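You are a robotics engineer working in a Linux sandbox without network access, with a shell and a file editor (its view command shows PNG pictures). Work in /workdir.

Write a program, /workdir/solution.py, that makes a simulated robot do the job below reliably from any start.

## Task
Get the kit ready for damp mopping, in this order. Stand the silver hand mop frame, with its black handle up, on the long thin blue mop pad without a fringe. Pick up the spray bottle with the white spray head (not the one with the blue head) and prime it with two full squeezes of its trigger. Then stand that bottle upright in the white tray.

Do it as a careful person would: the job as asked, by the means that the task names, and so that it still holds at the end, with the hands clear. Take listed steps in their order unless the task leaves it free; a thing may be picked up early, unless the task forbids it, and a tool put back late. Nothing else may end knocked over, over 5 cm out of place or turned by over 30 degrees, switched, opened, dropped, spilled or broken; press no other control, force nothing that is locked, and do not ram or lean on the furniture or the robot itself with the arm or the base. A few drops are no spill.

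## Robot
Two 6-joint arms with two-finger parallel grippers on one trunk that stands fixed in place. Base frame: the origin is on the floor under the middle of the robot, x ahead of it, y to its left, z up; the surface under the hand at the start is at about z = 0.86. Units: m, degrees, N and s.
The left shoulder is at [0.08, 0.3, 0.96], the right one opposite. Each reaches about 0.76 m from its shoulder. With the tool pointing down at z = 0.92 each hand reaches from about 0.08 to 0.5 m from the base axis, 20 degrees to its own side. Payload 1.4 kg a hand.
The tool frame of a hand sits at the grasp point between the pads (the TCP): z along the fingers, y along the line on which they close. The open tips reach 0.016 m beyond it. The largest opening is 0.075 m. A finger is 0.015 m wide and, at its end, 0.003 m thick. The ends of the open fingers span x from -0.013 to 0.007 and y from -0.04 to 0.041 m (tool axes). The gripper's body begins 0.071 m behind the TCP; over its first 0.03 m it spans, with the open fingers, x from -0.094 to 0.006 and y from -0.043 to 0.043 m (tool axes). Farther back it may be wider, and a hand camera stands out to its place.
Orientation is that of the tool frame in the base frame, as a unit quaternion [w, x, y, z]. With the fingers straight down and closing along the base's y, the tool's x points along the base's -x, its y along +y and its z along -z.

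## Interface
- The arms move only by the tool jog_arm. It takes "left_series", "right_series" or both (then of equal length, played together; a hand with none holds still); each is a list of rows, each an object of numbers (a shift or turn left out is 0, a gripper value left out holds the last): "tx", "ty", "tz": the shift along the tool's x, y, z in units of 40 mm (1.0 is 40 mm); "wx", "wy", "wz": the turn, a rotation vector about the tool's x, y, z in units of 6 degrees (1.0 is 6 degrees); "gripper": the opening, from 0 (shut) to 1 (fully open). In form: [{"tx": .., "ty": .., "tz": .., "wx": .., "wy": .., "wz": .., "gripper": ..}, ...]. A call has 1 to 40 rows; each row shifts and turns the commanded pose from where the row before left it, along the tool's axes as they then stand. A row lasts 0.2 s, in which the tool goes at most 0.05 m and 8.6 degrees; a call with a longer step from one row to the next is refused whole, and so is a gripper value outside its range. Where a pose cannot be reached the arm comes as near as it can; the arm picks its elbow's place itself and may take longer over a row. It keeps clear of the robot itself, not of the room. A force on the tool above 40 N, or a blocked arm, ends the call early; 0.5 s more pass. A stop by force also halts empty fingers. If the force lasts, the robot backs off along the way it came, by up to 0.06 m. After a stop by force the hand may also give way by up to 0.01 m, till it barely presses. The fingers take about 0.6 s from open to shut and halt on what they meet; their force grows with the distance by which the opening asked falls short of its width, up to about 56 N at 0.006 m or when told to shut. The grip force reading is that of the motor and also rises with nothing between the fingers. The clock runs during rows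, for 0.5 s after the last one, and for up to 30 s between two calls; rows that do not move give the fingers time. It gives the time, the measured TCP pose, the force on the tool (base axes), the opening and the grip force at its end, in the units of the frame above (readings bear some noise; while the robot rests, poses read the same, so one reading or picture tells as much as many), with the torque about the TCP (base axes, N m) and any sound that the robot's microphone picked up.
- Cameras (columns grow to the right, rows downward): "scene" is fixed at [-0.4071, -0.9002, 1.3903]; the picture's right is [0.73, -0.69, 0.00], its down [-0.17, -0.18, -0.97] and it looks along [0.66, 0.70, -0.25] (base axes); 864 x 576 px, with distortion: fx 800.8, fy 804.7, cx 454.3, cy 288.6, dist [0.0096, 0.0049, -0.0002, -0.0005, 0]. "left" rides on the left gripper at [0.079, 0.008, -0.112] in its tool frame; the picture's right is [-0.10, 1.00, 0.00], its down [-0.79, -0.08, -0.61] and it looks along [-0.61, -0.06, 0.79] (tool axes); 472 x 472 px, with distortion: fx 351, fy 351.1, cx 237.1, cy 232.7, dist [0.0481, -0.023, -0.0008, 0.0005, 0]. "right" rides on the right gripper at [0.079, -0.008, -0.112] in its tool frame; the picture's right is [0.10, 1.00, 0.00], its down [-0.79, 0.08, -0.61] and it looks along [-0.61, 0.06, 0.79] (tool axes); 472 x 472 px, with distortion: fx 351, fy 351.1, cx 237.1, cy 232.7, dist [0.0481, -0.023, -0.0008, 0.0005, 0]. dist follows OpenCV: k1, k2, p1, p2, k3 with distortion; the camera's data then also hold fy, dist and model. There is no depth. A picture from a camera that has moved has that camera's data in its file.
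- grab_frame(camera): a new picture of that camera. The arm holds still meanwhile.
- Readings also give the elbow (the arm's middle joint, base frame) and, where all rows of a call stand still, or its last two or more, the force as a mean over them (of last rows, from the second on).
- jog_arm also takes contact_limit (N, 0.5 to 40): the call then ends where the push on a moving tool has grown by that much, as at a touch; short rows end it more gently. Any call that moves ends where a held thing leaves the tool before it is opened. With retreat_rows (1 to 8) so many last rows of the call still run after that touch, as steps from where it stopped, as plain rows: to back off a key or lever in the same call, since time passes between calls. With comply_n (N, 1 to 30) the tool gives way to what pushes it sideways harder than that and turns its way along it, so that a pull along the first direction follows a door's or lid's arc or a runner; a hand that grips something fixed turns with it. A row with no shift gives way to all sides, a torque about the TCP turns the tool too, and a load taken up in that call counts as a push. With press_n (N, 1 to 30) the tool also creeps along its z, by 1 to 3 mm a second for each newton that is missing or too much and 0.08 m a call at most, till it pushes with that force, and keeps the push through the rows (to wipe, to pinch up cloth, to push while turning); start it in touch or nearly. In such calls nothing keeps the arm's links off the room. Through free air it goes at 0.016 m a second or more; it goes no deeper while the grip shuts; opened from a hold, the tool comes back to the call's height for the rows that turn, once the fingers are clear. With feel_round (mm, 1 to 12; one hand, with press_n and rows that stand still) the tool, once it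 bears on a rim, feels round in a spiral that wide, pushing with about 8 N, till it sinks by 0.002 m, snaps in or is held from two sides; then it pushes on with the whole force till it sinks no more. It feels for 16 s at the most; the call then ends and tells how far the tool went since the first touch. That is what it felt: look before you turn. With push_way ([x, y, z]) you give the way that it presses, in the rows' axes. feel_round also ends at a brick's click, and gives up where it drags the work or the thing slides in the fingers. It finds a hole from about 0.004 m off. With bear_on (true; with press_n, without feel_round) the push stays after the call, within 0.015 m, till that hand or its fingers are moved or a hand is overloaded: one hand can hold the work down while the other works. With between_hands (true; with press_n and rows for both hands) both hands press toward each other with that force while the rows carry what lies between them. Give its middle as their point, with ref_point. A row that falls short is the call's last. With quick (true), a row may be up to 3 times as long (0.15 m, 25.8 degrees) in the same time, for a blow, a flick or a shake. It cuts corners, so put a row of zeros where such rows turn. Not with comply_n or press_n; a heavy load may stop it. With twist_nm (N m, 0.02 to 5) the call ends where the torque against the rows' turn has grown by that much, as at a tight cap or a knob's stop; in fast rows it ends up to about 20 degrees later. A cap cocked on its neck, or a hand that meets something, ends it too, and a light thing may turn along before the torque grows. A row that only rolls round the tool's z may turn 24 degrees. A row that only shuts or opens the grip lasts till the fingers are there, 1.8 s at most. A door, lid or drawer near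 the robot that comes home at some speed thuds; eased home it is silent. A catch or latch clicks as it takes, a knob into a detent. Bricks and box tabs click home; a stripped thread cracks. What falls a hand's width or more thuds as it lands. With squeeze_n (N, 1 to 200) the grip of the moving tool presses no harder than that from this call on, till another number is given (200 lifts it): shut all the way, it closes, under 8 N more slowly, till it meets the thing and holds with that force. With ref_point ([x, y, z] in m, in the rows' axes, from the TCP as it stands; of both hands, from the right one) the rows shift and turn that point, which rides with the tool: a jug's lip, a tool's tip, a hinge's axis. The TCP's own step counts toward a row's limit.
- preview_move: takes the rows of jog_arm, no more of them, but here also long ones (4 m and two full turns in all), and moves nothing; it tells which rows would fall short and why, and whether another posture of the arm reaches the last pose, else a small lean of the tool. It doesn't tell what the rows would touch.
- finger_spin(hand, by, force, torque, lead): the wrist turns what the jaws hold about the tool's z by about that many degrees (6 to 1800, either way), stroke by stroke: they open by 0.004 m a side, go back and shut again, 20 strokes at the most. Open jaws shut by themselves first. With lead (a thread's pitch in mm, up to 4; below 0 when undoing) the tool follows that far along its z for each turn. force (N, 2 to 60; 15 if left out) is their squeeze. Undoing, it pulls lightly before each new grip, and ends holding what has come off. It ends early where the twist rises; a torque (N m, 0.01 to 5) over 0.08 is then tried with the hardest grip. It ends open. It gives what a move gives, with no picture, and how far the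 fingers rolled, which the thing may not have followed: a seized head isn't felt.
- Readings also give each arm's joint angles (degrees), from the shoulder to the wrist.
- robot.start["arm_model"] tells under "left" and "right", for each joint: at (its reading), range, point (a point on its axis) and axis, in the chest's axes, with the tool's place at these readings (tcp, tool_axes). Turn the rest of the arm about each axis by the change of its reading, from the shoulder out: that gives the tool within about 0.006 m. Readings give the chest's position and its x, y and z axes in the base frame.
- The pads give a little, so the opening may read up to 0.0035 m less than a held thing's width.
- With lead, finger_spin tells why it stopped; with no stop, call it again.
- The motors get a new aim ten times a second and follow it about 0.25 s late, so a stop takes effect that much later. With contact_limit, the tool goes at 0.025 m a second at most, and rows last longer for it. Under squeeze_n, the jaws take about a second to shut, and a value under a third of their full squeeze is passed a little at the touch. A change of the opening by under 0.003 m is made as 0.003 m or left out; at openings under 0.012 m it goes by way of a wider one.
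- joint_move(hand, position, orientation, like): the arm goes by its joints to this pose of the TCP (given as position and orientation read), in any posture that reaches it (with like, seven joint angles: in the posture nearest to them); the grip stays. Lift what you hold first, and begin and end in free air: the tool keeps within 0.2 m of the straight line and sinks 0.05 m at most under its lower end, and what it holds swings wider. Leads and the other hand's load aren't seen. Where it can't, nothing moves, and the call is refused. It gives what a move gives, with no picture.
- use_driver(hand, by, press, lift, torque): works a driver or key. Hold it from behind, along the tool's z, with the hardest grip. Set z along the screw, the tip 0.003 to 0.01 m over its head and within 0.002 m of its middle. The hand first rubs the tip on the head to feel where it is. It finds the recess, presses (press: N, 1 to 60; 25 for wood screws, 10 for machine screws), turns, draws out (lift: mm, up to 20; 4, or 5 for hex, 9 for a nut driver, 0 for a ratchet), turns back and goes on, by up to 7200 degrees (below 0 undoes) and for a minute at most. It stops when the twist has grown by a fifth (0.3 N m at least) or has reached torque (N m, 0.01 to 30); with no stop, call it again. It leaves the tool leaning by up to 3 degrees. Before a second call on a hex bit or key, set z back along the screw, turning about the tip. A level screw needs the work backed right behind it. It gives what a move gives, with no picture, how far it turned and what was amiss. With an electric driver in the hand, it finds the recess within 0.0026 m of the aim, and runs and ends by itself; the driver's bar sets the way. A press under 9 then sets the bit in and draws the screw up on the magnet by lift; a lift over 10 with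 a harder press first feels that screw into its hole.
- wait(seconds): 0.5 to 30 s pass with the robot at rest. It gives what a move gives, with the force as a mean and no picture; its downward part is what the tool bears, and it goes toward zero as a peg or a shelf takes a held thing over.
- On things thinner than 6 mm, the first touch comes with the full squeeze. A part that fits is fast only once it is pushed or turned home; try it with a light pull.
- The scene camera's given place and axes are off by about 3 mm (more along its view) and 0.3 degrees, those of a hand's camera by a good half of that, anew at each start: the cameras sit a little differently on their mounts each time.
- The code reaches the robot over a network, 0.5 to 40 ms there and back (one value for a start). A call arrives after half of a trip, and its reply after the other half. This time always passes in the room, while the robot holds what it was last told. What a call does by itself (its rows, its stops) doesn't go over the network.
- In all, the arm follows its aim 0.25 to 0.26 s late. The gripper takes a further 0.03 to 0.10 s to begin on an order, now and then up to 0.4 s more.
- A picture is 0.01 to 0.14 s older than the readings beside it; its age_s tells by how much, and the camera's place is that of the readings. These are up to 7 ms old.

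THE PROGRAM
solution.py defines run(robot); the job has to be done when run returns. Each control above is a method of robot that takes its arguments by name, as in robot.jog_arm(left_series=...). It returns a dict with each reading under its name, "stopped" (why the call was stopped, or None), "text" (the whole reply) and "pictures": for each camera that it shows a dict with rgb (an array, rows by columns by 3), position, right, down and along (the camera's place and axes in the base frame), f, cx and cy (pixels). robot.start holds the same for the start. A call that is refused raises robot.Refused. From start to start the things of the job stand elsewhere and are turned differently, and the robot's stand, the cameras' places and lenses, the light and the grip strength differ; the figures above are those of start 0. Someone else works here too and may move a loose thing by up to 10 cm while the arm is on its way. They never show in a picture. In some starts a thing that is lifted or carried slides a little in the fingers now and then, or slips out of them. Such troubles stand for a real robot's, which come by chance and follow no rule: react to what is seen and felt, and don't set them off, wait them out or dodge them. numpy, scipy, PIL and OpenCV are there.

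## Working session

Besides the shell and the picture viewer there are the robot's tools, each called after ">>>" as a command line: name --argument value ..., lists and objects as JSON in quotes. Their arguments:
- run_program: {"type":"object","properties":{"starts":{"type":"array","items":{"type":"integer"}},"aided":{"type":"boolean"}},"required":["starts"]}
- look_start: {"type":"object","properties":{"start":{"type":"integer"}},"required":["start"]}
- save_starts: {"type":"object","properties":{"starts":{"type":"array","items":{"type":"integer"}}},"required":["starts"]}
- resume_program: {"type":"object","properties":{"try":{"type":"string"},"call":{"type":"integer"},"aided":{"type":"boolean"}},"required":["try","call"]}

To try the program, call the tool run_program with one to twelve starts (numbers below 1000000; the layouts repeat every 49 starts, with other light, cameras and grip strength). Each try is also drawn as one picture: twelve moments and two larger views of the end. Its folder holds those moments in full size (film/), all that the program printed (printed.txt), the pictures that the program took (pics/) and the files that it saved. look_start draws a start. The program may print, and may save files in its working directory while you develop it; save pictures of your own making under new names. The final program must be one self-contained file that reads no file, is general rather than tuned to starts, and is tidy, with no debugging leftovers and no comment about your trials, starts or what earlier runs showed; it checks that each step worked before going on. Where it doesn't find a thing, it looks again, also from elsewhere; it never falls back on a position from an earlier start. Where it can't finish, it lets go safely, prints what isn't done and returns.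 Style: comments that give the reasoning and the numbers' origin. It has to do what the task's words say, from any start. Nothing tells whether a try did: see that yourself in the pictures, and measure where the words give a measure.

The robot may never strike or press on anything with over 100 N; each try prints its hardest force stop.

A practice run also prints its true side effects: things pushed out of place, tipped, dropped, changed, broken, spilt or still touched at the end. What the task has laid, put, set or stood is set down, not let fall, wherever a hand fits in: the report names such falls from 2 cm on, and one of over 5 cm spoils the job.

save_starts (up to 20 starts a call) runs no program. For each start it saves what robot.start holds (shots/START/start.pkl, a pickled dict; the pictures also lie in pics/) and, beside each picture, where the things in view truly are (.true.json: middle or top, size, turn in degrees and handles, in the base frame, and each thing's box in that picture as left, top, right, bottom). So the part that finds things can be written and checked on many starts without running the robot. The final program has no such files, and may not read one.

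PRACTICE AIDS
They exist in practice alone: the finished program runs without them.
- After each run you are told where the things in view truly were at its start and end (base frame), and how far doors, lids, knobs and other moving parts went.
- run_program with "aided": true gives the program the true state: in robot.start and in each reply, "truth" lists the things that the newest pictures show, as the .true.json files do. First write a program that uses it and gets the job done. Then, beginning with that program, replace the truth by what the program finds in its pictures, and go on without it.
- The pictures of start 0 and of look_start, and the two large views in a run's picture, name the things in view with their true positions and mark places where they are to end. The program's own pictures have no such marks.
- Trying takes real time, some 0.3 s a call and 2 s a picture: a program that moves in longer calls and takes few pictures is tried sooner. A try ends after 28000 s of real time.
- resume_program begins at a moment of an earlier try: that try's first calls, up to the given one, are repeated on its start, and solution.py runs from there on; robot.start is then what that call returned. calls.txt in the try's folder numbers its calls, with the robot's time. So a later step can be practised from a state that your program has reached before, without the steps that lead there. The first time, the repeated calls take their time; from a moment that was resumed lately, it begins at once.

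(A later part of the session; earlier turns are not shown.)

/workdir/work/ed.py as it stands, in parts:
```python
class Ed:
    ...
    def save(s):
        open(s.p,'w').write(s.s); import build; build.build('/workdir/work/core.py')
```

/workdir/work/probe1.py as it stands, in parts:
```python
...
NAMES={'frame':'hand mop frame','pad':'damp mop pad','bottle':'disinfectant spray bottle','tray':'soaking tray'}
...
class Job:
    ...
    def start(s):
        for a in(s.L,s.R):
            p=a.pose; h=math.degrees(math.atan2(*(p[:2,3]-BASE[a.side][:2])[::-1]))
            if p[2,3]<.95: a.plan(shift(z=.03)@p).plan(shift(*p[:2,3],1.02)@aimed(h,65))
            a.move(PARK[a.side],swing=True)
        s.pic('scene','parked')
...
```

>>> run_program --starts '[200,201,202,203,204,205]' --aided false

```text
start 200: the program ran to its end; ended at 249 s after 131 calls; force stops 0; side effects: none; picture: runs/033_start200/film.png
truly, at the start (base frame, m): hand mop frame middle [0.386, -0.266, 0.902], turned 94.0 degrees; damp mop pad middle [0.6, -0.26, 0.865], its own corners [[0.539, -0.061, 0.865], [0.526, -0.454, 0.865], [0.661, -0.459, 0.865], [0.674, -0.066, 0.865]], 100% lying open; disinfectant spray bottle middle [0.55, 0.06, 0.975], turned -90.0 degrees; trigger middle [0.55, 0.097, 1.094], turned to -0.0 degrees (shut 0.0, open 20.0); soaking tray middle [0.486, 0.364, 0.895], turned 173.0 degrees; glove drawer middle [0.54, -0.507, 0.719], slid to 0.0 (shut 0.0, open 0.4); brush drawer middle [0.54, 0.05, 0.719], slid to 0.0 (shut 0.0, open 0.4); high absorbency mop pad middle [0.75, 0.32, 0.871], its own corners [[0.673, 0.517, 0.871], [0.687, 0.118, 0.871], [0.827, 0.123, 0.871], [0.813, 0.522, 0.871]], 100% lying open; spray head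 middle [0.55, 0.071, 1.011], turned -90.0 degrees; sponge middle [0.76, -0.55, 0.876]; pad drawer middle [0.54, 0.607, 0.719], slid to 0.0 (shut 0.0, open 0.4); screw cap middle [0.54, -0.2, 0.495], turned -90.0 degrees
truly, at the end (base frame, m): hand mop frame middle [0.612, -0.275, 0.912], turned 89.0 degrees; damp mop pad middle [0.601, -0.261, 0.865], its own corners [[0.541, -0.062, 0.865], [0.526, -0.455, 0.865], [0.661, -0.461, 0.865], [0.676, -0.067, 0.865]], 100% lying open; disinfectant spray bottle middle [0.477, 0.368, 0.979], turned 165.0 degrees; trigger middle [0.513, 0.358, 1.098], turned to -0.0 degrees (shut 0.0, open 20.0); soaking tray middle [0.486, 0.364, 0.895], turned 173.0 degrees; spray head middle [0.488, 0.365, 1.015], turned 165.0 degrees
truly, parts that move: trigger turns from 0 (shut) to 20 (open) degrees: -0 at the start, -0 to 20 on the way, -0 at the end; glove drawer slides from 0 (shut) to 400 (open) mm: 0 at the start, 0 to 0 on the way, 0 at the end; brush drawer slides from 0 (shut) to 400 (open) mm: 0 at the start, 0 to 0 on the way, 0 at the end; pad drawer slides from 0 (shut) to 400 (open) mm: 0 at the start, 0 to 0 on the way, 0 at the end
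Done: the frame stands on the pad, and the primed bottle in the tray.

start 201: the program ran to its end; ended at 306 s after 169 calls; force stops 0; side effects: none; picture: runs/033_start201/film.png
truly, at the start (base frame, m): hand mop frame middle [0.416, -0.169, 0.902], turned -82.0 degrees; damp mop pad middle [0.6, -0.21, 0.865], its own corners [[0.539, -0.011, 0.865], [0.526, -0.404, 0.865], [0.661, -0.409, 0.865], [0.674, -0.016, 0.865]], 100% lying open; disinfectant spray bottle middle [0.55, 0.11, 0.975], turned -90.0 degrees; trigger middle [0.55, 0.147, 1.094], turned to -0.0 degrees (shut 0.0, open 20.0); soaking tray middle [0.444, 0.367, 0.895], turned -178.0 degrees; brush drawer middle [0.54, 0.1, 0.719], slid to 0.0 (shut 0.0, open 0.4); glove drawer middle [0.54, -0.457, 0.719], slid to 0.0 (shut 0.0, open 0.4); spray head middle [0.55, 0.121, 1.011], turned -90.0 degrees; high absorbency mop pad middle [0.75, 0.37, 0.871], its own corners [[0.673, 0.567, 0.871], [0.687, 0.168, 0.871], [0.827, 0.173, 0.871], [0.813, 0.572, 0.871]], 100% lying open
truly, at the end (base frame, m): hand mop frame middle [0.639, -0.217, 0.912], turned -92.0 degrees; damp mop pad middle [0.63, -0.21, 0.865], its own corners [[0.566, -0.011, 0.865], [0.558, -0.405, 0.865], [0.693, -0.408, 0.865], [0.701, -0.014, 0.865]], 100% lying open; disinfectant spray bottle middle [0.435, 0.358, 0.979], turned 167.0 degrees; trigger middle [0.471, 0.35, 1.098], turned to -0.0 degrees (shut 0.0, open 20.0); soaking tray middle [0.444, 0.367, 0.895], turned -177.0 degrees; spray head middle [0.446, 0.356, 1.015], turned 167.0 degrees
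truly, parts that move: trigger turns from 0 (shut) to 20 (open) degrees: -0 at the start, -0 to 20 on the way, -0 at the end; brush drawer slides from 0 (shut) to 400 (open) mm: 0 at the start, 0 to 0 on the way, 0 at the end; glove drawer slides from 0 (shut) to 400 (open) mm: 0 at the start, 0 to 0 on the way, 0 at the end
Looking again, since stopped in row 8 (right hand): the held thing left the tool; the commanded pose is now the measured one
Looking again, since stopped in row 18 (right hand): the held thing left the tool; the commanded pose is now the measured one
Looking again, since stopped in row 8 (right hand): the held thing left the tool; the commanded pose is now the measured one
Done: the frame stands on the pad, and the primed bottle in the tray.

start 202: the program ran to its end; ended at 183 s after 98 calls; force stops 0; side effects: none; picture: runs/033_start202/film.png
truly, at the start (base frame, m): hand mop frame middle [0.464, -0.338, 0.902], turned -96.0 degrees; damp mop pad middle [0.65, -0.31, 0.865], its own corners [[0.589, -0.111, 0.865], [0.576, -0.504, 0.865], [0.711, -0.509, 0.865], [0.724, -0.116, 0.865]], 100% lying open; disinfectant spray bottle middle [0.6, 0.01, 0.975], turned -90.0 degrees; trigger middle [0.6, 0.047, 1.094], turned to -0.0 degrees (shut 0.0, open 20.0); soaking tray middle [0.502, 0.32, 0.895], turned -14.0 degrees; high absorbency mop pad middle [0.8, 0.27, 0.871], its own corners [[0.723, 0.467, 0.871], [0.737, 0.068, 0.871], [0.877, 0.073, 0.871], [0.863, 0.472, 0.871]], 100% lying open; glove drawer middle [0.59, -0.557, 0.719], slid to 0.0 (shut 0.0, open 0.4); spray head middle [0.6, 0.021, 1.011], turned -90.0 degrees
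truly, at the end (base frame, m): hand mop frame middle [0.646, -0.313, 0.912], turned -91.0 degrees; damp mop pad middle [0.65, -0.311, 0.865], its own corners [[0.589, -0.112, 0.865], [0.576, -0.506, 0.865], [0.71, -0.51, 0.865], [0.724, -0.117, 0.865]], 100% lying open; disinfectant spray bottle middle [0.501, 0.303, 0.979], turned 167.0 degrees; trigger middle [0.537, 0.295, 1.098], turned to -0.0 degrees (shut 0.0, open 20.0); soaking tray middle [0.502, 0.32, 0.895], turned -14.0 degrees; spray head middle [0.512, 0.301, 1.015], turned 167.0 degrees
truly, parts that move: trigger turns from 0 (shut) to 20 (open) degrees: -0 at the start, -0 to 20 on the way, -0 at the end; glove drawer slides from 0 (shut) to 400 (open) mm: 0 at the start, 0 to 0 on the way, 0 at the end; brush drawer slides from 0 (shut) to 400 (open) mm: 0 at the start, 0 to 0 on the way, 0 at the end
Done: the frame stands on the pad, and the primed bottle in the tray.

start 203: the program ran to its end; ended at 225 s after 127 calls; force stops 0; side effects: none; picture: runs/033_start203/film.png
truly, at the start (base frame, m): hand mop frame middle [0.426, -0.391, 0.902], turned 89.0 degrees; damp mop pad middle [0.65, -0.31, 0.865], its own corners [[0.589, -0.111, 0.865], [0.576, -0.504, 0.865], [0.711, -0.509, 0.865], [0.724, -0.116, 0.865]], 100% lying open; disinfectant spray bottle middle [0.6, 0.01, 0.975], turned -90.0 degrees; trigger middle [0.6, 0.047, 1.094], turned to -0.0 degrees (shut 0.0, open 20.0); soaking tray middle [0.517, 0.331, 0.895], turned 174.0 degrees; glove drawer middle [0.59, -0.557, 0.719], slid to 0.0 (shut 0.0, open 0.4); pad drawer middle [0.59, 0.557, 0.719], slid to 0.0 (shut 0.0, open 0.4); brush drawer middle [0.59, 0.0, 0.719], slid to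 0.0 (shut 0.0, open 0.4)
truly, at the end (base frame, m): hand mop frame middle [0.665, -0.302, 0.912], turned 87.0 degrees; damp mop pad middle [0.647, -0.31, 0.865], its own corners [[0.584, -0.111, 0.865], [0.574, -0.505, 0.865], [0.709, -0.509, 0.865], [0.719, -0.115, 0.865]], 100% lying open; disinfectant spray bottle middle [0.516, 0.331, 0.979], turned 165.0 degrees; trigger middle [0.552, 0.321, 1.098], turned to -0.0 degrees (shut 0.0, open 20.0); soaking tray middle [0.517, 0.331, 0.895], turned 175.0 degrees; spray head middle [0.527, 0.328, 1.015], turned 165.0 degrees
truly, parts that move: trigger turns from 0 (shut) to 20 (open) degrees: -0 at the start, -0 to 20 on the way, -0 at the end; glove drawer slides from 0 (shut) to 400 (open) mm: 0 at the start, 0 to 0 on the way, 0 at the end; pad drawer slides from 0 (shut) to 400 (open) mm: 0 at the start, 0 to 0 on the way, 0 at the end; brush drawer slides from 0 (shut) to 400 (open) mm: 0 at the start, 0 to 0 on the way, 0 at the end; trigger turns from 0 (shut) to 20 (open) degrees: -0 at the start, -0 to -0 on the way, -0 at the end; trigger turns from 0 (shut) to 20 (open) degrees: -0 at the start, -0 to -0 on the way, -0 at the end
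Done: the frame stands on the pad, and the primed bottle in the tray.

start 204: the program ran to its end; ended at 201 s after 113 calls; force stops 0; side effects: none; picture: runs/033_start204/film.png
truly, at the start (base frame, m): hand mop frame middle [0.411, -0.239, 0.902], turned -84.0 degrees; damp mop pad middle [0.587, -0.207, 0.865], its own corners [[0.545, -0.003, 0.865], [0.495, -0.393, 0.865], [0.629, -0.411, 0.865], [0.679, -0.02, 0.865]], 100% lying open; disinfectant spray bottle middle [0.55, 0.11, 0.975], turned -90.0 degrees; trigger middle [0.55, 0.147, 1.094], turned to -0.0 degrees (shut 0.0, open 20.0); soaking tray middle [0.5, 0.38, 0.895], turned 0.0 degrees; sponge middle [0.76, -0.5, 0.876]; brush drawer middle [0.54, 0.1, 0.719], slid to 0.0 (shut 0.0, open 0.4); spray head middle [0.55, 0.121, 1.011], turned -90.0 degrees; high absorbency mop pad middle [0.75, 0.37, 0.871], its own corners [[0.673, 0.567, 0.871], [0.687, 0.168, 0.871], [0.827, 0.173, 0.871], [0.813, 0.572, 0.871]], 100% lying open
truly, at the end (base frame, m): hand mop frame middle [0.588, -0.206, 0.912], turned -97.0 degrees; damp mop pad middle [0.587, -0.207, 0.865], its own corners [[0.545, -0.003, 0.865], [0.495, -0.394, 0.865], [0.629, -0.411, 0.865], [0.679, -0.02, 0.865]], 100% lying open; disinfectant spray bottle middle [0.499, 0.371, 0.979], turned 164.0 degrees; trigger middle [0.535, 0.361, 1.098], turned to -0.0 degrees (shut 0.0, open 20.0); soaking tray middle [0.5, 0.38, 0.895], turned 0.0 degrees; spray head middle [0.51, 0.368, 1.015], turned 164.0 degrees
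truly, parts that move: trigger turns from 0 (shut) to 20 (open) degrees: -0 at the start, -0 to 20 on the way, -0 at the end; brush drawer slides from 0 (shut) to 400 (open) mm: 0 at the start, 0 to 0 on the way, 0 at the end; glove drawer slides from 0 (shut) to 400 (open) mm: 0 at the start, 0 to 0 on the way, 0 at the end
Done: the frame stands on the pad, and the primed bottle in the tray.

start 205: the program ran to its end; ended at 341 s after 183 calls; force stops 0; side effects: none; picture: runs/033_start205/film.png
truly, at the start (base frame, m): hand mop frame middle [0.426, -0.235, 0.902], turned 99.0 degrees; damp mop pad middle [0.6, -0.26, 0.865], its own corners [[0.539, -0.061, 0.865], [0.526, -0.454, 0.865], [0.661, -0.459, 0.865], [0.674, -0.066, 0.865]], 100% lying open; disinfectant spray bottle middle [0.55, 0.06, 0.975], turned -90.0 degrees; trigger middle [0.55, 0.097, 1.094], turned to -0.0 degrees (shut 0.0, open 20.0); soaking tray middle [0.469, 0.354, 0.895], turned 16.0 degrees; brush drawer middle [0.54, 0.05, 0.719], slid to 0.0 (shut 0.0, open 0.4); high absorbency mop pad middle [0.75, 0.32, 0.871], its own corners [[0.673, 0.517, 0.871], [0.687, 0.118, 0.871], [0.827, 0.123, 0.871], [0.813, 0.522, 0.871]], 100% lying open; glove drawer middle [0.54, -0.507, 0.719], slid to 0.0 (shut 0.0, open 0.4); spray head middle [0.55, 0.071, 1.011], turned -90.0 degrees; pad drawer middle [0.54, 0.607, 0.719], slid to 0.0 (shut 0.0, open 0.4)
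truly, at the end (base frame, m): hand mop frame middle [0.605, -0.277, 0.912], turned 89.0 degrees; damp mop pad middle [0.597, -0.256, 0.865], its own corners [[0.534, -0.057, 0.865], [0.525, -0.451, 0.865], [0.66, -0.454, 0.865], [0.669, -0.06, 0.865]], 100% lying open; disinfectant spray bottle middle [0.478, 0.347, 0.979], turned 166.0 degrees; trigger middle [0.514, 0.338, 1.098], turned to -0.0 degrees (shut 0.0, open 20.0); soaking tray middle [0.469, 0.354, 0.895], turned 16.0 degrees; spray head middle [0.489, 0.344, 1.015], turned 166.0 degrees
truly, parts that move: trigger turns from 0 (shut) to 20 (open) degrees: -0 at the start, -0 to 20 on the way, -0 at the end; brush drawer slides from 0 (shut) to 400 (open) mm: 0 at the start, 0 to 0 on the way, 0 at the end; glove drawer slides from 0 (shut) to 400 (open) mm: 0 at the start, 0 to 0 on the way, 0 at the end; pad drawer slides from 0 (shut) to 400 (open) mm: 0 at the start, 0 to 0 on the way, 0 at the end; trigger turns from 0 (shut) to 20 (open) degrees: -0 at the start, -0 to -0 on the way, -0 at the end; trigger turns from 0 (shut) to 20 (open) degrees: -0 at the start, -0 to -0 on the way, -0 at the end
Done: the frame stands on the pad, and the primed bottle in the tray.
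```

View /workdir/runs/033_start201/film.png

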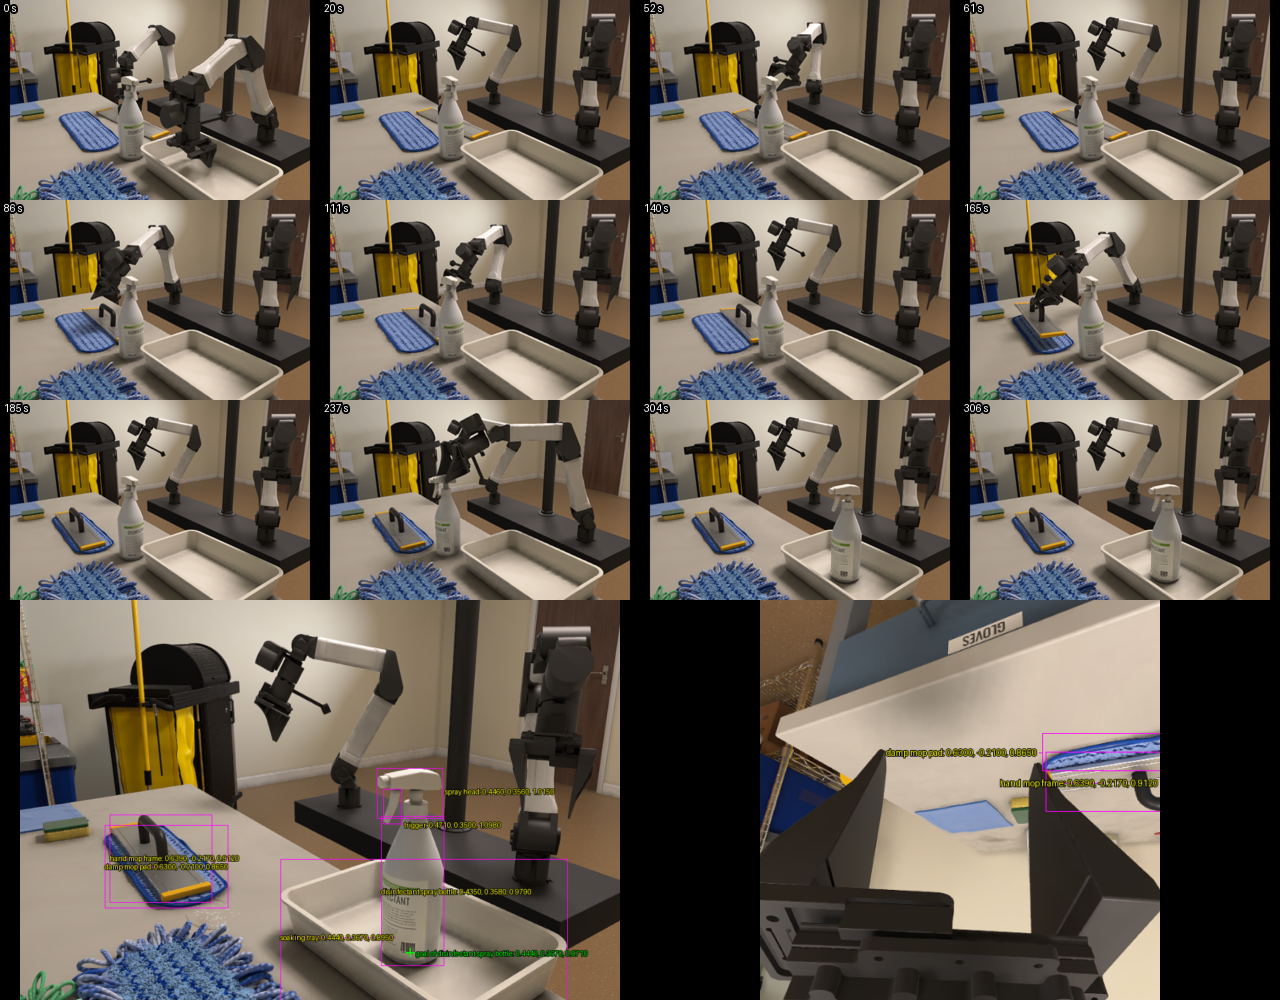

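```bash
cd /workdir && ls runs/033_start201 runs/033_start201/pics | head -120; cut -c1-220 runs/033_start201/calls.txt | head -110
```

```text
runs/033_start201:
calls.txt
film
film.png
pics
printed.txt
solution.py

runs/033_start201/pics:
000_left.json
000_left.png
000_right.json
000_right.png
000_scene.json
000_scene.png
004_scene.json
004_scene.png
006_right.json
006_right.png
009_scene.json
009_scene.png
010_scene.json
010_scene.png
013_right.json
013_right.png
015_right.json
015_right.png
019_right.json
019_right.png
022_right.json
022_right.png
037_scene.json
037_scene.png
038_scene.json
038_scene.png
039_scene.json
039_scene.png
042_right.json
042_right.png
044_right.json
044_right.png
048_right.json
048_right.png
053_right.json
053_right.png
068_scene.json
068_scene.png
069_scene.json
069_scene.png
070_scene.json
070_scene.png
073_right.json
073_right.png
075_right.json
075_right.png
079_right.json
079_right.png
081_right.json
081_right.png
095_scene.json
095_scene.png
096_scene.json
096_scene.png
097_scene.json
097_scene.png
099_right.json
099_right.png
102_right.json
102_right.png
105_right.json
105_right.png
109_right.json
109_right.png
113_scene.json
113_scene.png
114_right.json
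114_right.png
123_scene.json
123_scene.png
124_scene.json
124_scene.png
125_scene.json
125_scene.png
127_right.json
127_right.png
130_right.json
130_right.png
133_right.json
133_right.png
135_right.json
135_right.png
142_right.json
142_right.png
146_left.json
146_left.png
148_left.json
148_left.png
151_left.json
151_left.png
157_left.json
157_left.png
161_left.json
161_left.png
166_right.json
166_right.png
168_right.json
168_right.png
171_right.json
171_right.png
174_right.json
174_right.png
179_right.json
179_right.png
187_scene.json
187_scene.png
189_scene.json
189_scene.png
195_scene.json
195_scene.png
196_scene.json
1 4.6 s jog_arm
2 8.5 s jog_arm
3 8.6 s grab_frame
4 12.6 s jog_arm
5 12.6 s grab_frame
6 14.6 s jog_arm
7 19.8 s grab_frame
8 21.1 s grab_frame
9 28.4 s jog_arm
10 28.4 s grab_frame
11 31.4 s jog_arm
12 31.4 s grab_frame
13 33.7 s jog_arm
14 34.5 s jog_arm
15 34.5 s grab_frame
16 36.4 s jog_arm
17 37.1 s jog_arm
18 37.1 s grab_frame
19 40.0 s jog_arm
20 42.5 s jog_arm
21 43.3 s joint_move
22 44.3 s wait
23 46.0 s jog_arm
24 46.8 s jog_arm
25 47.8 s wait
26 50.0 s jog_arm
27 52.1 s jog_arm
28 58.5 s jog_arm
29 58.5 s grab_frame
30 60.2 s grab_frame
31 60.8 s grab_frame
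32 67.8 s jog_arm
33 67.9 s grab_frame
34 70.8 s jog_arm
35 70.8 s grab_frame
36 72.9 s jog_arm
37 73.7 s jog_arm
38 73.7 s grab_frame
39 75.4 s jog_arm
40 76.2 s jog_arm
41 76.9 s jog_arm
42 77.6 s jog_arm
43 77.7 s grab_frame
44 80.5 s jog_arm
45 85.1 s jog_arm
46 85.8 s joint_move
47 86.9 s wait
48 88.6 s jog_arm
49 89.3 s jog_arm
50 90.4 s wait
51 92.5 s jog_arm
52 94.6 s jog_arm
53 100.6 s jog_arm
54 100.7 s grab_frame
55 102.8 s grab_frame
56 103.6 s grab_frame
57 110.7 s jog_arm
58 110.7 s grab_frame
59 114.0 s jog_arm
60 114.1 s grab_frame
61 116.3 s jog_arm
62 117.2 s jog_arm
63 117.2 s grab_frame
64 119.1 s jog_arm
65 119.1 s grab_frame
66 121.9 s jog_arm
67 124.5 s jog_arm
68 125.2 s joint_move
69 126.2 s wait
70 128.0 s jog_arm
71 128.7 s jog_arm
72 129.7 s wait
73 131.8 s jog_arm
74 134.0 s jog_arm
75 140.0 s jog_arm
76 140.0 s grab_frame
77 141.9 s grab_frame
78 142.6 s grab_frame
79 149.2 s jog_arm
80 149.2 s grab_frame
81 152.1 s jog_arm
82 152.1 s grab_frame
83 154.2 s jog_arm
84 155.0 s jog_arm
85 155.0 s grab_frame
86 156.7 s jog_arm
87 157.4 s jog_arm
88 158.2 s jog_arm
89 158.2 s grab_frame
90 160.9 s jog_arm
91 164.7 s jog_arm
92 164.7 s grab_frame
93 166.5 s grab_frame
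94 168.1 s jog_arm
95 168.8 s jog_arm
96 171.0 s jog_arm
97 171.7 s jog_arm
98 173.8 s jog_arm
99 176.0 s jog_arm
100 182.0 s jog_arm
101 182.0 s grab_frame
102 183.8 s grab_frame
103 185.3 s grab_frame
104 193.2 s jog_arm
105 193.2 s grab_frame
106 196.4 s jog_arm
107 196.4 s grab_frame
108 198.3 s jog_arm
109 199.0 s jog_arm
110 199.1 s grab_frame
```

```bash
cd /workdir && python3 - <<'E'
from PIL import Image
import glob
d='runs/033_start201/pics/'
fs=['022_right','053_right','081_right','109_right','114_right']
W=Image.new('RGB',(472*3,472*2))
for i,f in enumerate(fs): W.paste(Image.open(d+f+'.png'),(472*(i%3),472*(i//3)))
W.save('work/m1.png')
fs=['010_scene','037_scene','068_scene','095_scene']
W=Image.new('RGB',(864*2,576*2))
for i,f in enumerate(fs): W.paste(Image.open(d+f+'.png'),(864*(i%2),576*(i//2)))
W.save('work/m2.png')
E
grep -l "left the tool" runs/*/dev.txt runs/*/printed.txt | while read f; do echo $f $(grep -c "left the tool" $f); done
```

```text
runs/014_start105/dev.txt 1
runs/014_start126/dev.txt 1
runs/014_start98/dev.txt 1
runs/015_start143/dev.txt 1
runs/021_start6/dev.txt 9
runs/022_start20/dev.txt 3
runs/023_start43/dev.txt 3
runs/025_start47/dev.txt 3
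runs/021_start6/printed.txt 3
runs/022_start20/printed.txt 1
runs/023_start43/printed.txt 1
runs/025_start47/printed.txt 1
runs/033_start201/printed.txt 3
```

View /workdir/work/m1.png

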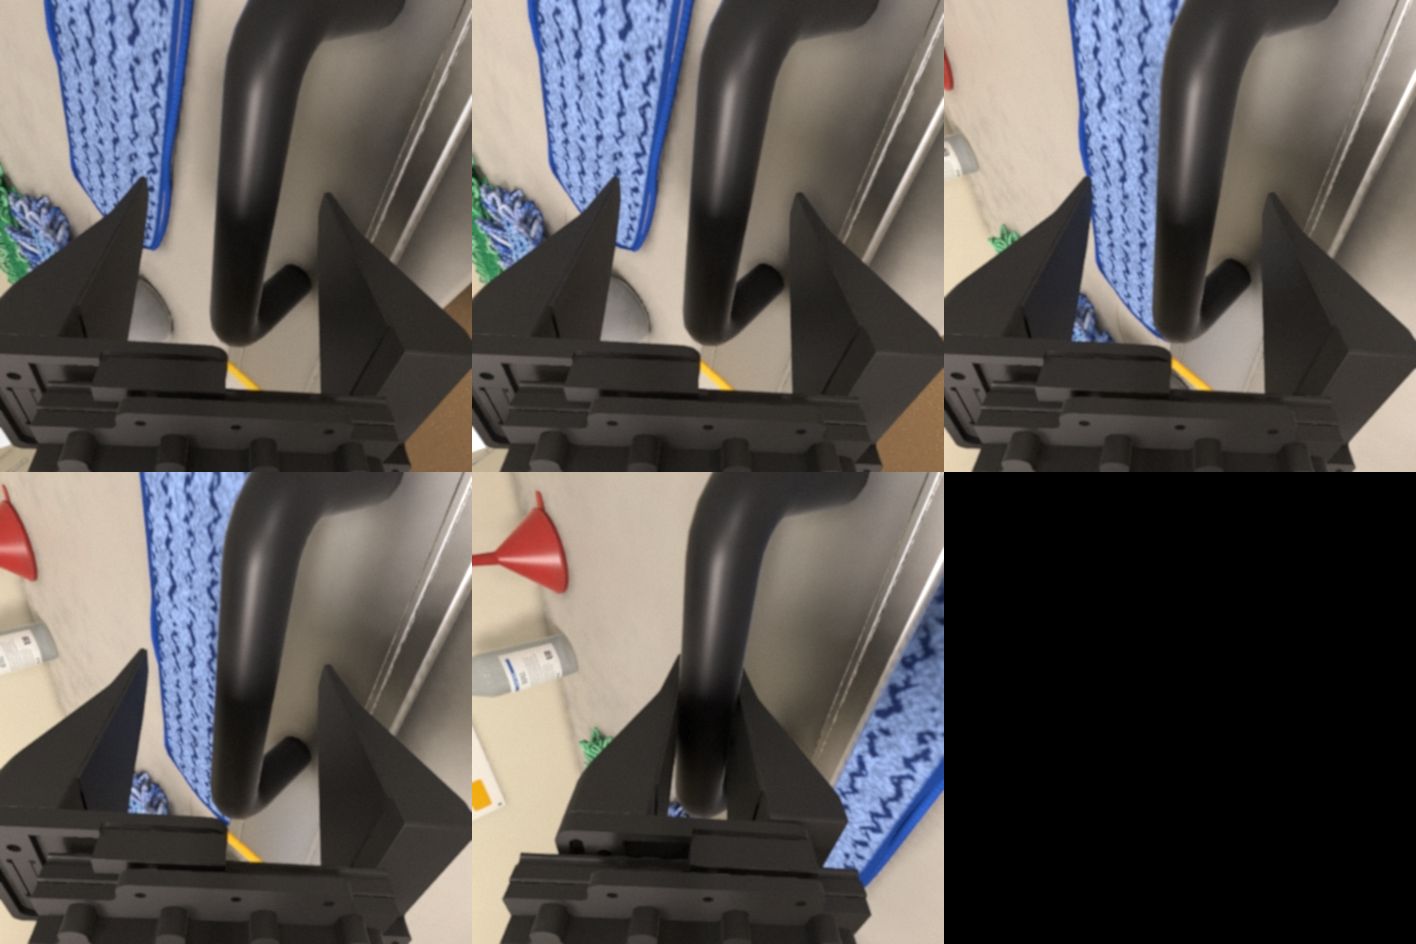

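View /workdir/work/m2.png

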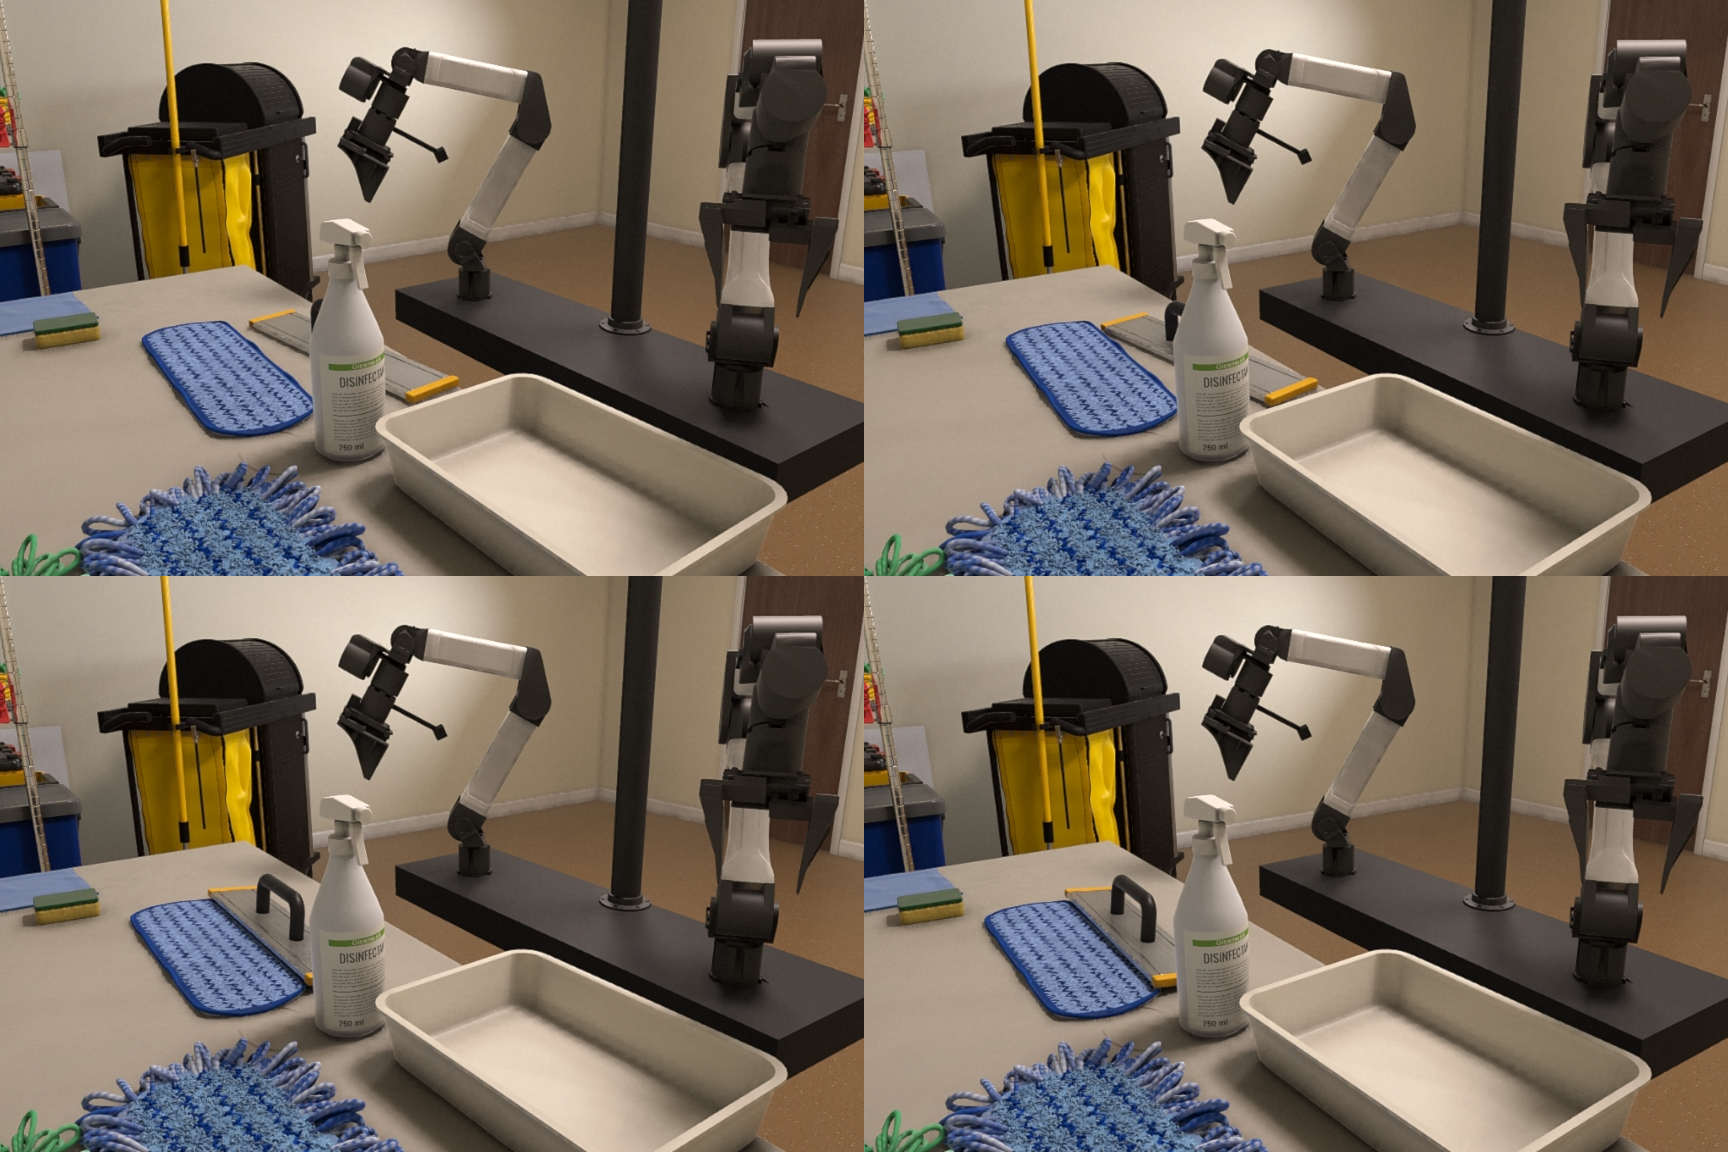

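```bash
cd /workdir && cp solution.py work/solution_v1.py && cat > solution.py <<'E'
import sys; sys.path.insert(0,'/workdir/work')
import core, numpy as np
from probe1 import true_pose, NAMES
from PIL import Image
def run(robot):
    print(robot.start['text'][:900])
    x=robot.grab_frame(camera='scene')
    for t in x['truth']:
        if t['name'] in (NAMES['frame'],NAMES['pad']): print(t['name'],t['centre'],t.get('yaw'))
    x=robot.grab_frame(camera='right')
E
```

```text
(no output)
```

>>> resume_program --try "033_start201" --call 45 --aided true

```text
start 201: the program ran to its end; ended at 85 s after 2 calls; force stops 0; side effects: none; picture: runs/034_start201/film.png
truly, at the start (base frame, m): hand mop frame middle [0.416, -0.169, 0.902], turned -82.0 degrees; damp mop pad middle [0.6, -0.21, 0.865], its own corners [[0.539, -0.011, 0.865], [0.526, -0.404, 0.865], [0.661, -0.409, 0.865], [0.674, -0.016, 0.865]], 100% lying open; disinfectant spray bottle middle [0.55, 0.11, 0.975], turned -90.0 degrees; trigger middle [0.55, 0.147, 1.094], turned to -0.0 degrees (shut 0.0, open 20.0); soaking tray middle [0.444, 0.367, 0.895], turned -178.0 degrees; brush drawer middle [0.54, 0.1, 0.719], slid to 0.0 (shut 0.0, open 0.4); glove drawer middle [0.54, -0.457, 0.719], slid to 0.0 (shut 0.0, open 0.4); spray head middle [0.55, 0.121, 1.011], turned -90.0 degrees; high absorbency mop pad middle [0.75, 0.37, 0.871], its own corners [[0.673, 0.567, 0.871], [0.687, 0.168, 0.871], [0.827, 0.173, 0.871], [0.813, 0.572, 0.871]], 100% lying open
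truly, at the end (base frame, m): hand mop frame middle [0.504, -0.208, 0.907], turned -92.0 degrees; damp mop pad middle [0.617, -0.209, 0.865], its own corners [[0.554, -0.01, 0.865], [0.544, -0.404, 0.865], [0.679, -0.408, 0.865], [0.689, -0.014, 0.865]], 100% lying open; disinfectant spray bottle middle [0.55, 0.11, 0.975], turned -90.0 degrees; trigger middle [0.55, 0.147, 1.094], turned to -0.0 degrees (shut 0.0, open 20.0); soaking tray middle [0.444, 0.367, 0.895], turned -178.0 degrees; spray head middle [0.55, 0.121, 1.011], turned -90.0 degrees; sponge middle [0.76, -0.5, 0.876]; brush drawer middle [0.54, 0.1, 0.719], slid to 0.0 (shut 0.0, open 0.4)
truly, parts that move: trigger turns from 0 (shut) to 20 (open) degrees: -0 at the start, -0 to -0 on the way, -0 at the end; brush drawer slides from 0 (shut) to 400 (open) mm: 0 at the start, 0 to 0 on the way, 0 at the end; glove drawer slides from 0 (shut) to 400 (open) mm: 0 at the start, 0 to 0 on the way, 0 at the end
t: 85.1
left_position: [0.2212, 0.4221, 1.0708]
left_orientation: [0.252, -0.252, 0.932, 0.068]
left_wrist_force: [0.0, 0.4, -0.5]
left_ft_torque: [0.0, 0.0, 0.0]
left_finger_gap: 0.075
left_grip_force: 0.0
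left_joint angles: [-39.1, -28.9, 0.0, 106.9, 72.0, 85.6, -7.6]
left_elbow: [-0.0232, 0.232, 1.1911]
right_position: [0.5601, -0.2073, 1.0045]
right_orientation: [0.293, -0.625, 0.665, -0.287]
right_wrist_force: [1.7, -0.3, 0.0]
right_ft_torque: [-0.01, 0.02, -0.01]
right_finger_gap: 0.0
right_grip_force: 34.4
right_joint angles: [20.2, 17.8, 0.0, 96.0, 19.8, 106.0, -73.1]
right_elbow: [0.1551, -0.2651, 1.2109]
right joints allow a turn about the tool's z of: [190.0, -40.0]
chest position: [-0.0001, -0.0001, 0.96]
chest axes: [[1.0, 0.0, 0.0], [0.0, 1.0, 0.0], [0.0, 0.0, 1.0]]
stopped in row 18 (right hand): the held thing left the tool; the commanded pose is now the measured one
hand mop frame [0.504, -0.208, 0.907] -92.0
damp mop pad [0.617, -0.209, 0.865] None
```

```bash
cd /workdir && cp work/solution_v1.py solution.py && for r in 021_start6 022_start20 023_start43 025_start47 014_start105 014_start126 014_start98 015_start143; do echo == $r; grep -E "TRUE (frame|pad)|left the tool|shut r" runs/$r/dev.txt | grep -v "^  X" | cut -c1-110 | head -22; done
```

```text
== 021_start6
      TRUE frame [ 0.464 -0.338  0.86 ] hd 84 lean 0
      TRUE pad [ 0.65 -0.31  0.86] hd 88 lean 0
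    shut r 0.021 56.6
    ! 15 stopped in row 21 (right hand): the held thing left the tool; the commanded pose is now the measured 
      TRUE frame [ 0.606 -0.303  0.87 ] hd 87 lean 0
    shut r 0.021 56.6
    ! 35 stopped in row 8 (right hand): the held thing left the tool; the commanded pose is now the measured o
      TRUE frame [ 0.62  -0.305  0.87 ] hd 87 lean 0
      TRUE pad [ 0.666 -0.311  0.86 ] hd 88 lean 0
    shut r 0.021 57.0
    ! 55 stopped in row 11 (right hand): the held thing left the tool; the commanded pose is now the measured 
      TRUE frame [ 0.628 -0.314  0.87 ] hd 89 lean 0
      TRUE pad [ 0.676 -0.312  0.86 ] hd 89 lean 0
    shut r 0.0211 57.2
      TRUE frame [ 0.686 -0.315  0.928] hd 89 lean 0
      TRUE frame [ 0.682 -0.316  0.917] hd 89 lean 0
      TRUE frame [ 0.678 -0.319  0.87 ] hd 88 lean 0
    shut r 0.0318 56.7
    shut r 0.049 56.5
    shut r 0.0494 56.3
== 022_start20
      TRUE frame [ 0.424 -0.269  0.86 ] hd 77 lean 0
      TRUE pad [ 0.6  -0.26  0.86] hd 88 lean 0
    shut r 0.021 50.4
    ! 19 stopped in row 8 (right hand): the held thing left the tool; the commanded pose is now the measured o
      TRUE frame [ 0.427 -0.266  0.86 ] hd 78 lean 0
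    shut r 0.021 49.9
      TRUE frame [ 0.591 -0.273  0.906] hd 89 lean 0
      TRUE frame [ 0.596 -0.274  0.87 ] hd 90 lean 0
    shut r 0.0213 50.5
      TRUE frame [ 0.605 -0.25   0.903] hd 88 lean 0
      TRUE frame [ 0.606 -0.249  0.87 ] hd 89 lean 0
    shut r 0.0318 49.8
    shut r 0.0486 49.5
    shut r 0.049 49.6
== 023_start43
      TRUE frame [ 0.457 -0.36   0.86 ] hd 91 lean 0
      TRUE pad [ 0.65 -0.31  0.86] hd 88 lean 0
    shut r 0.0206 52.5
    ! 18 stopped in row 13 (right hand): the held thing left the tool; the commanded pose is now the measured 
      TRUE frame [ 0.463 -0.306  0.86 ] hd 90 lean 0
    shut r 0.0204 51.8
      TRUE frame [ 0.645 -0.308  0.909] hd 88 lean 0
      TRUE frame [ 0.655 -0.306  0.87 ] hd 91 lean 0
    shut r 0.0319 52.0
    shut r 0.0494 51.4
    shut r 0.0492 51.2
== 025_start47
      TRUE frame [ 0.441 -0.227  0.86 ] hd 92 lean 0
      TRUE pad [ 0.6  -0.21  0.86] hd 88 lean 0
    shut r 0.021 60.0
    ! 17 stopped in row 8 (right hand): the held thing left the tool; the commanded pose is now the measured o
      TRUE frame [ 0.457 -0.229  0.86 ] hd 93 lean 0
    shut r 0.0206 60.5
      TRUE frame [ 0.596 -0.216  0.909] hd 88 lean 0
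      TRUE frame [ 0.599 -0.216  0.87 ] hd 91 lean 0
    shut r 0.0316 59.8
    shut r 0.0492 60.0
    shut r 0.0492 59.6
== 014_start105
TROUBLE stopped in row 13 (right hand): the held thing left the tool; the commanded pose is now the measured o
== 014_start126
TROUBLE stopped in row 10 (right hand): the held thing left the tool; the commanded pose is now the measured o
== 014_start98
TROUBLE stopped in row 5 (right hand): the held thing left the tool; the commanded pose is now the measured on
== 015_start143
TROUBLE stopped in row 8 (right hand): the held thing left the tool; the commanded pose is now the measured on
```

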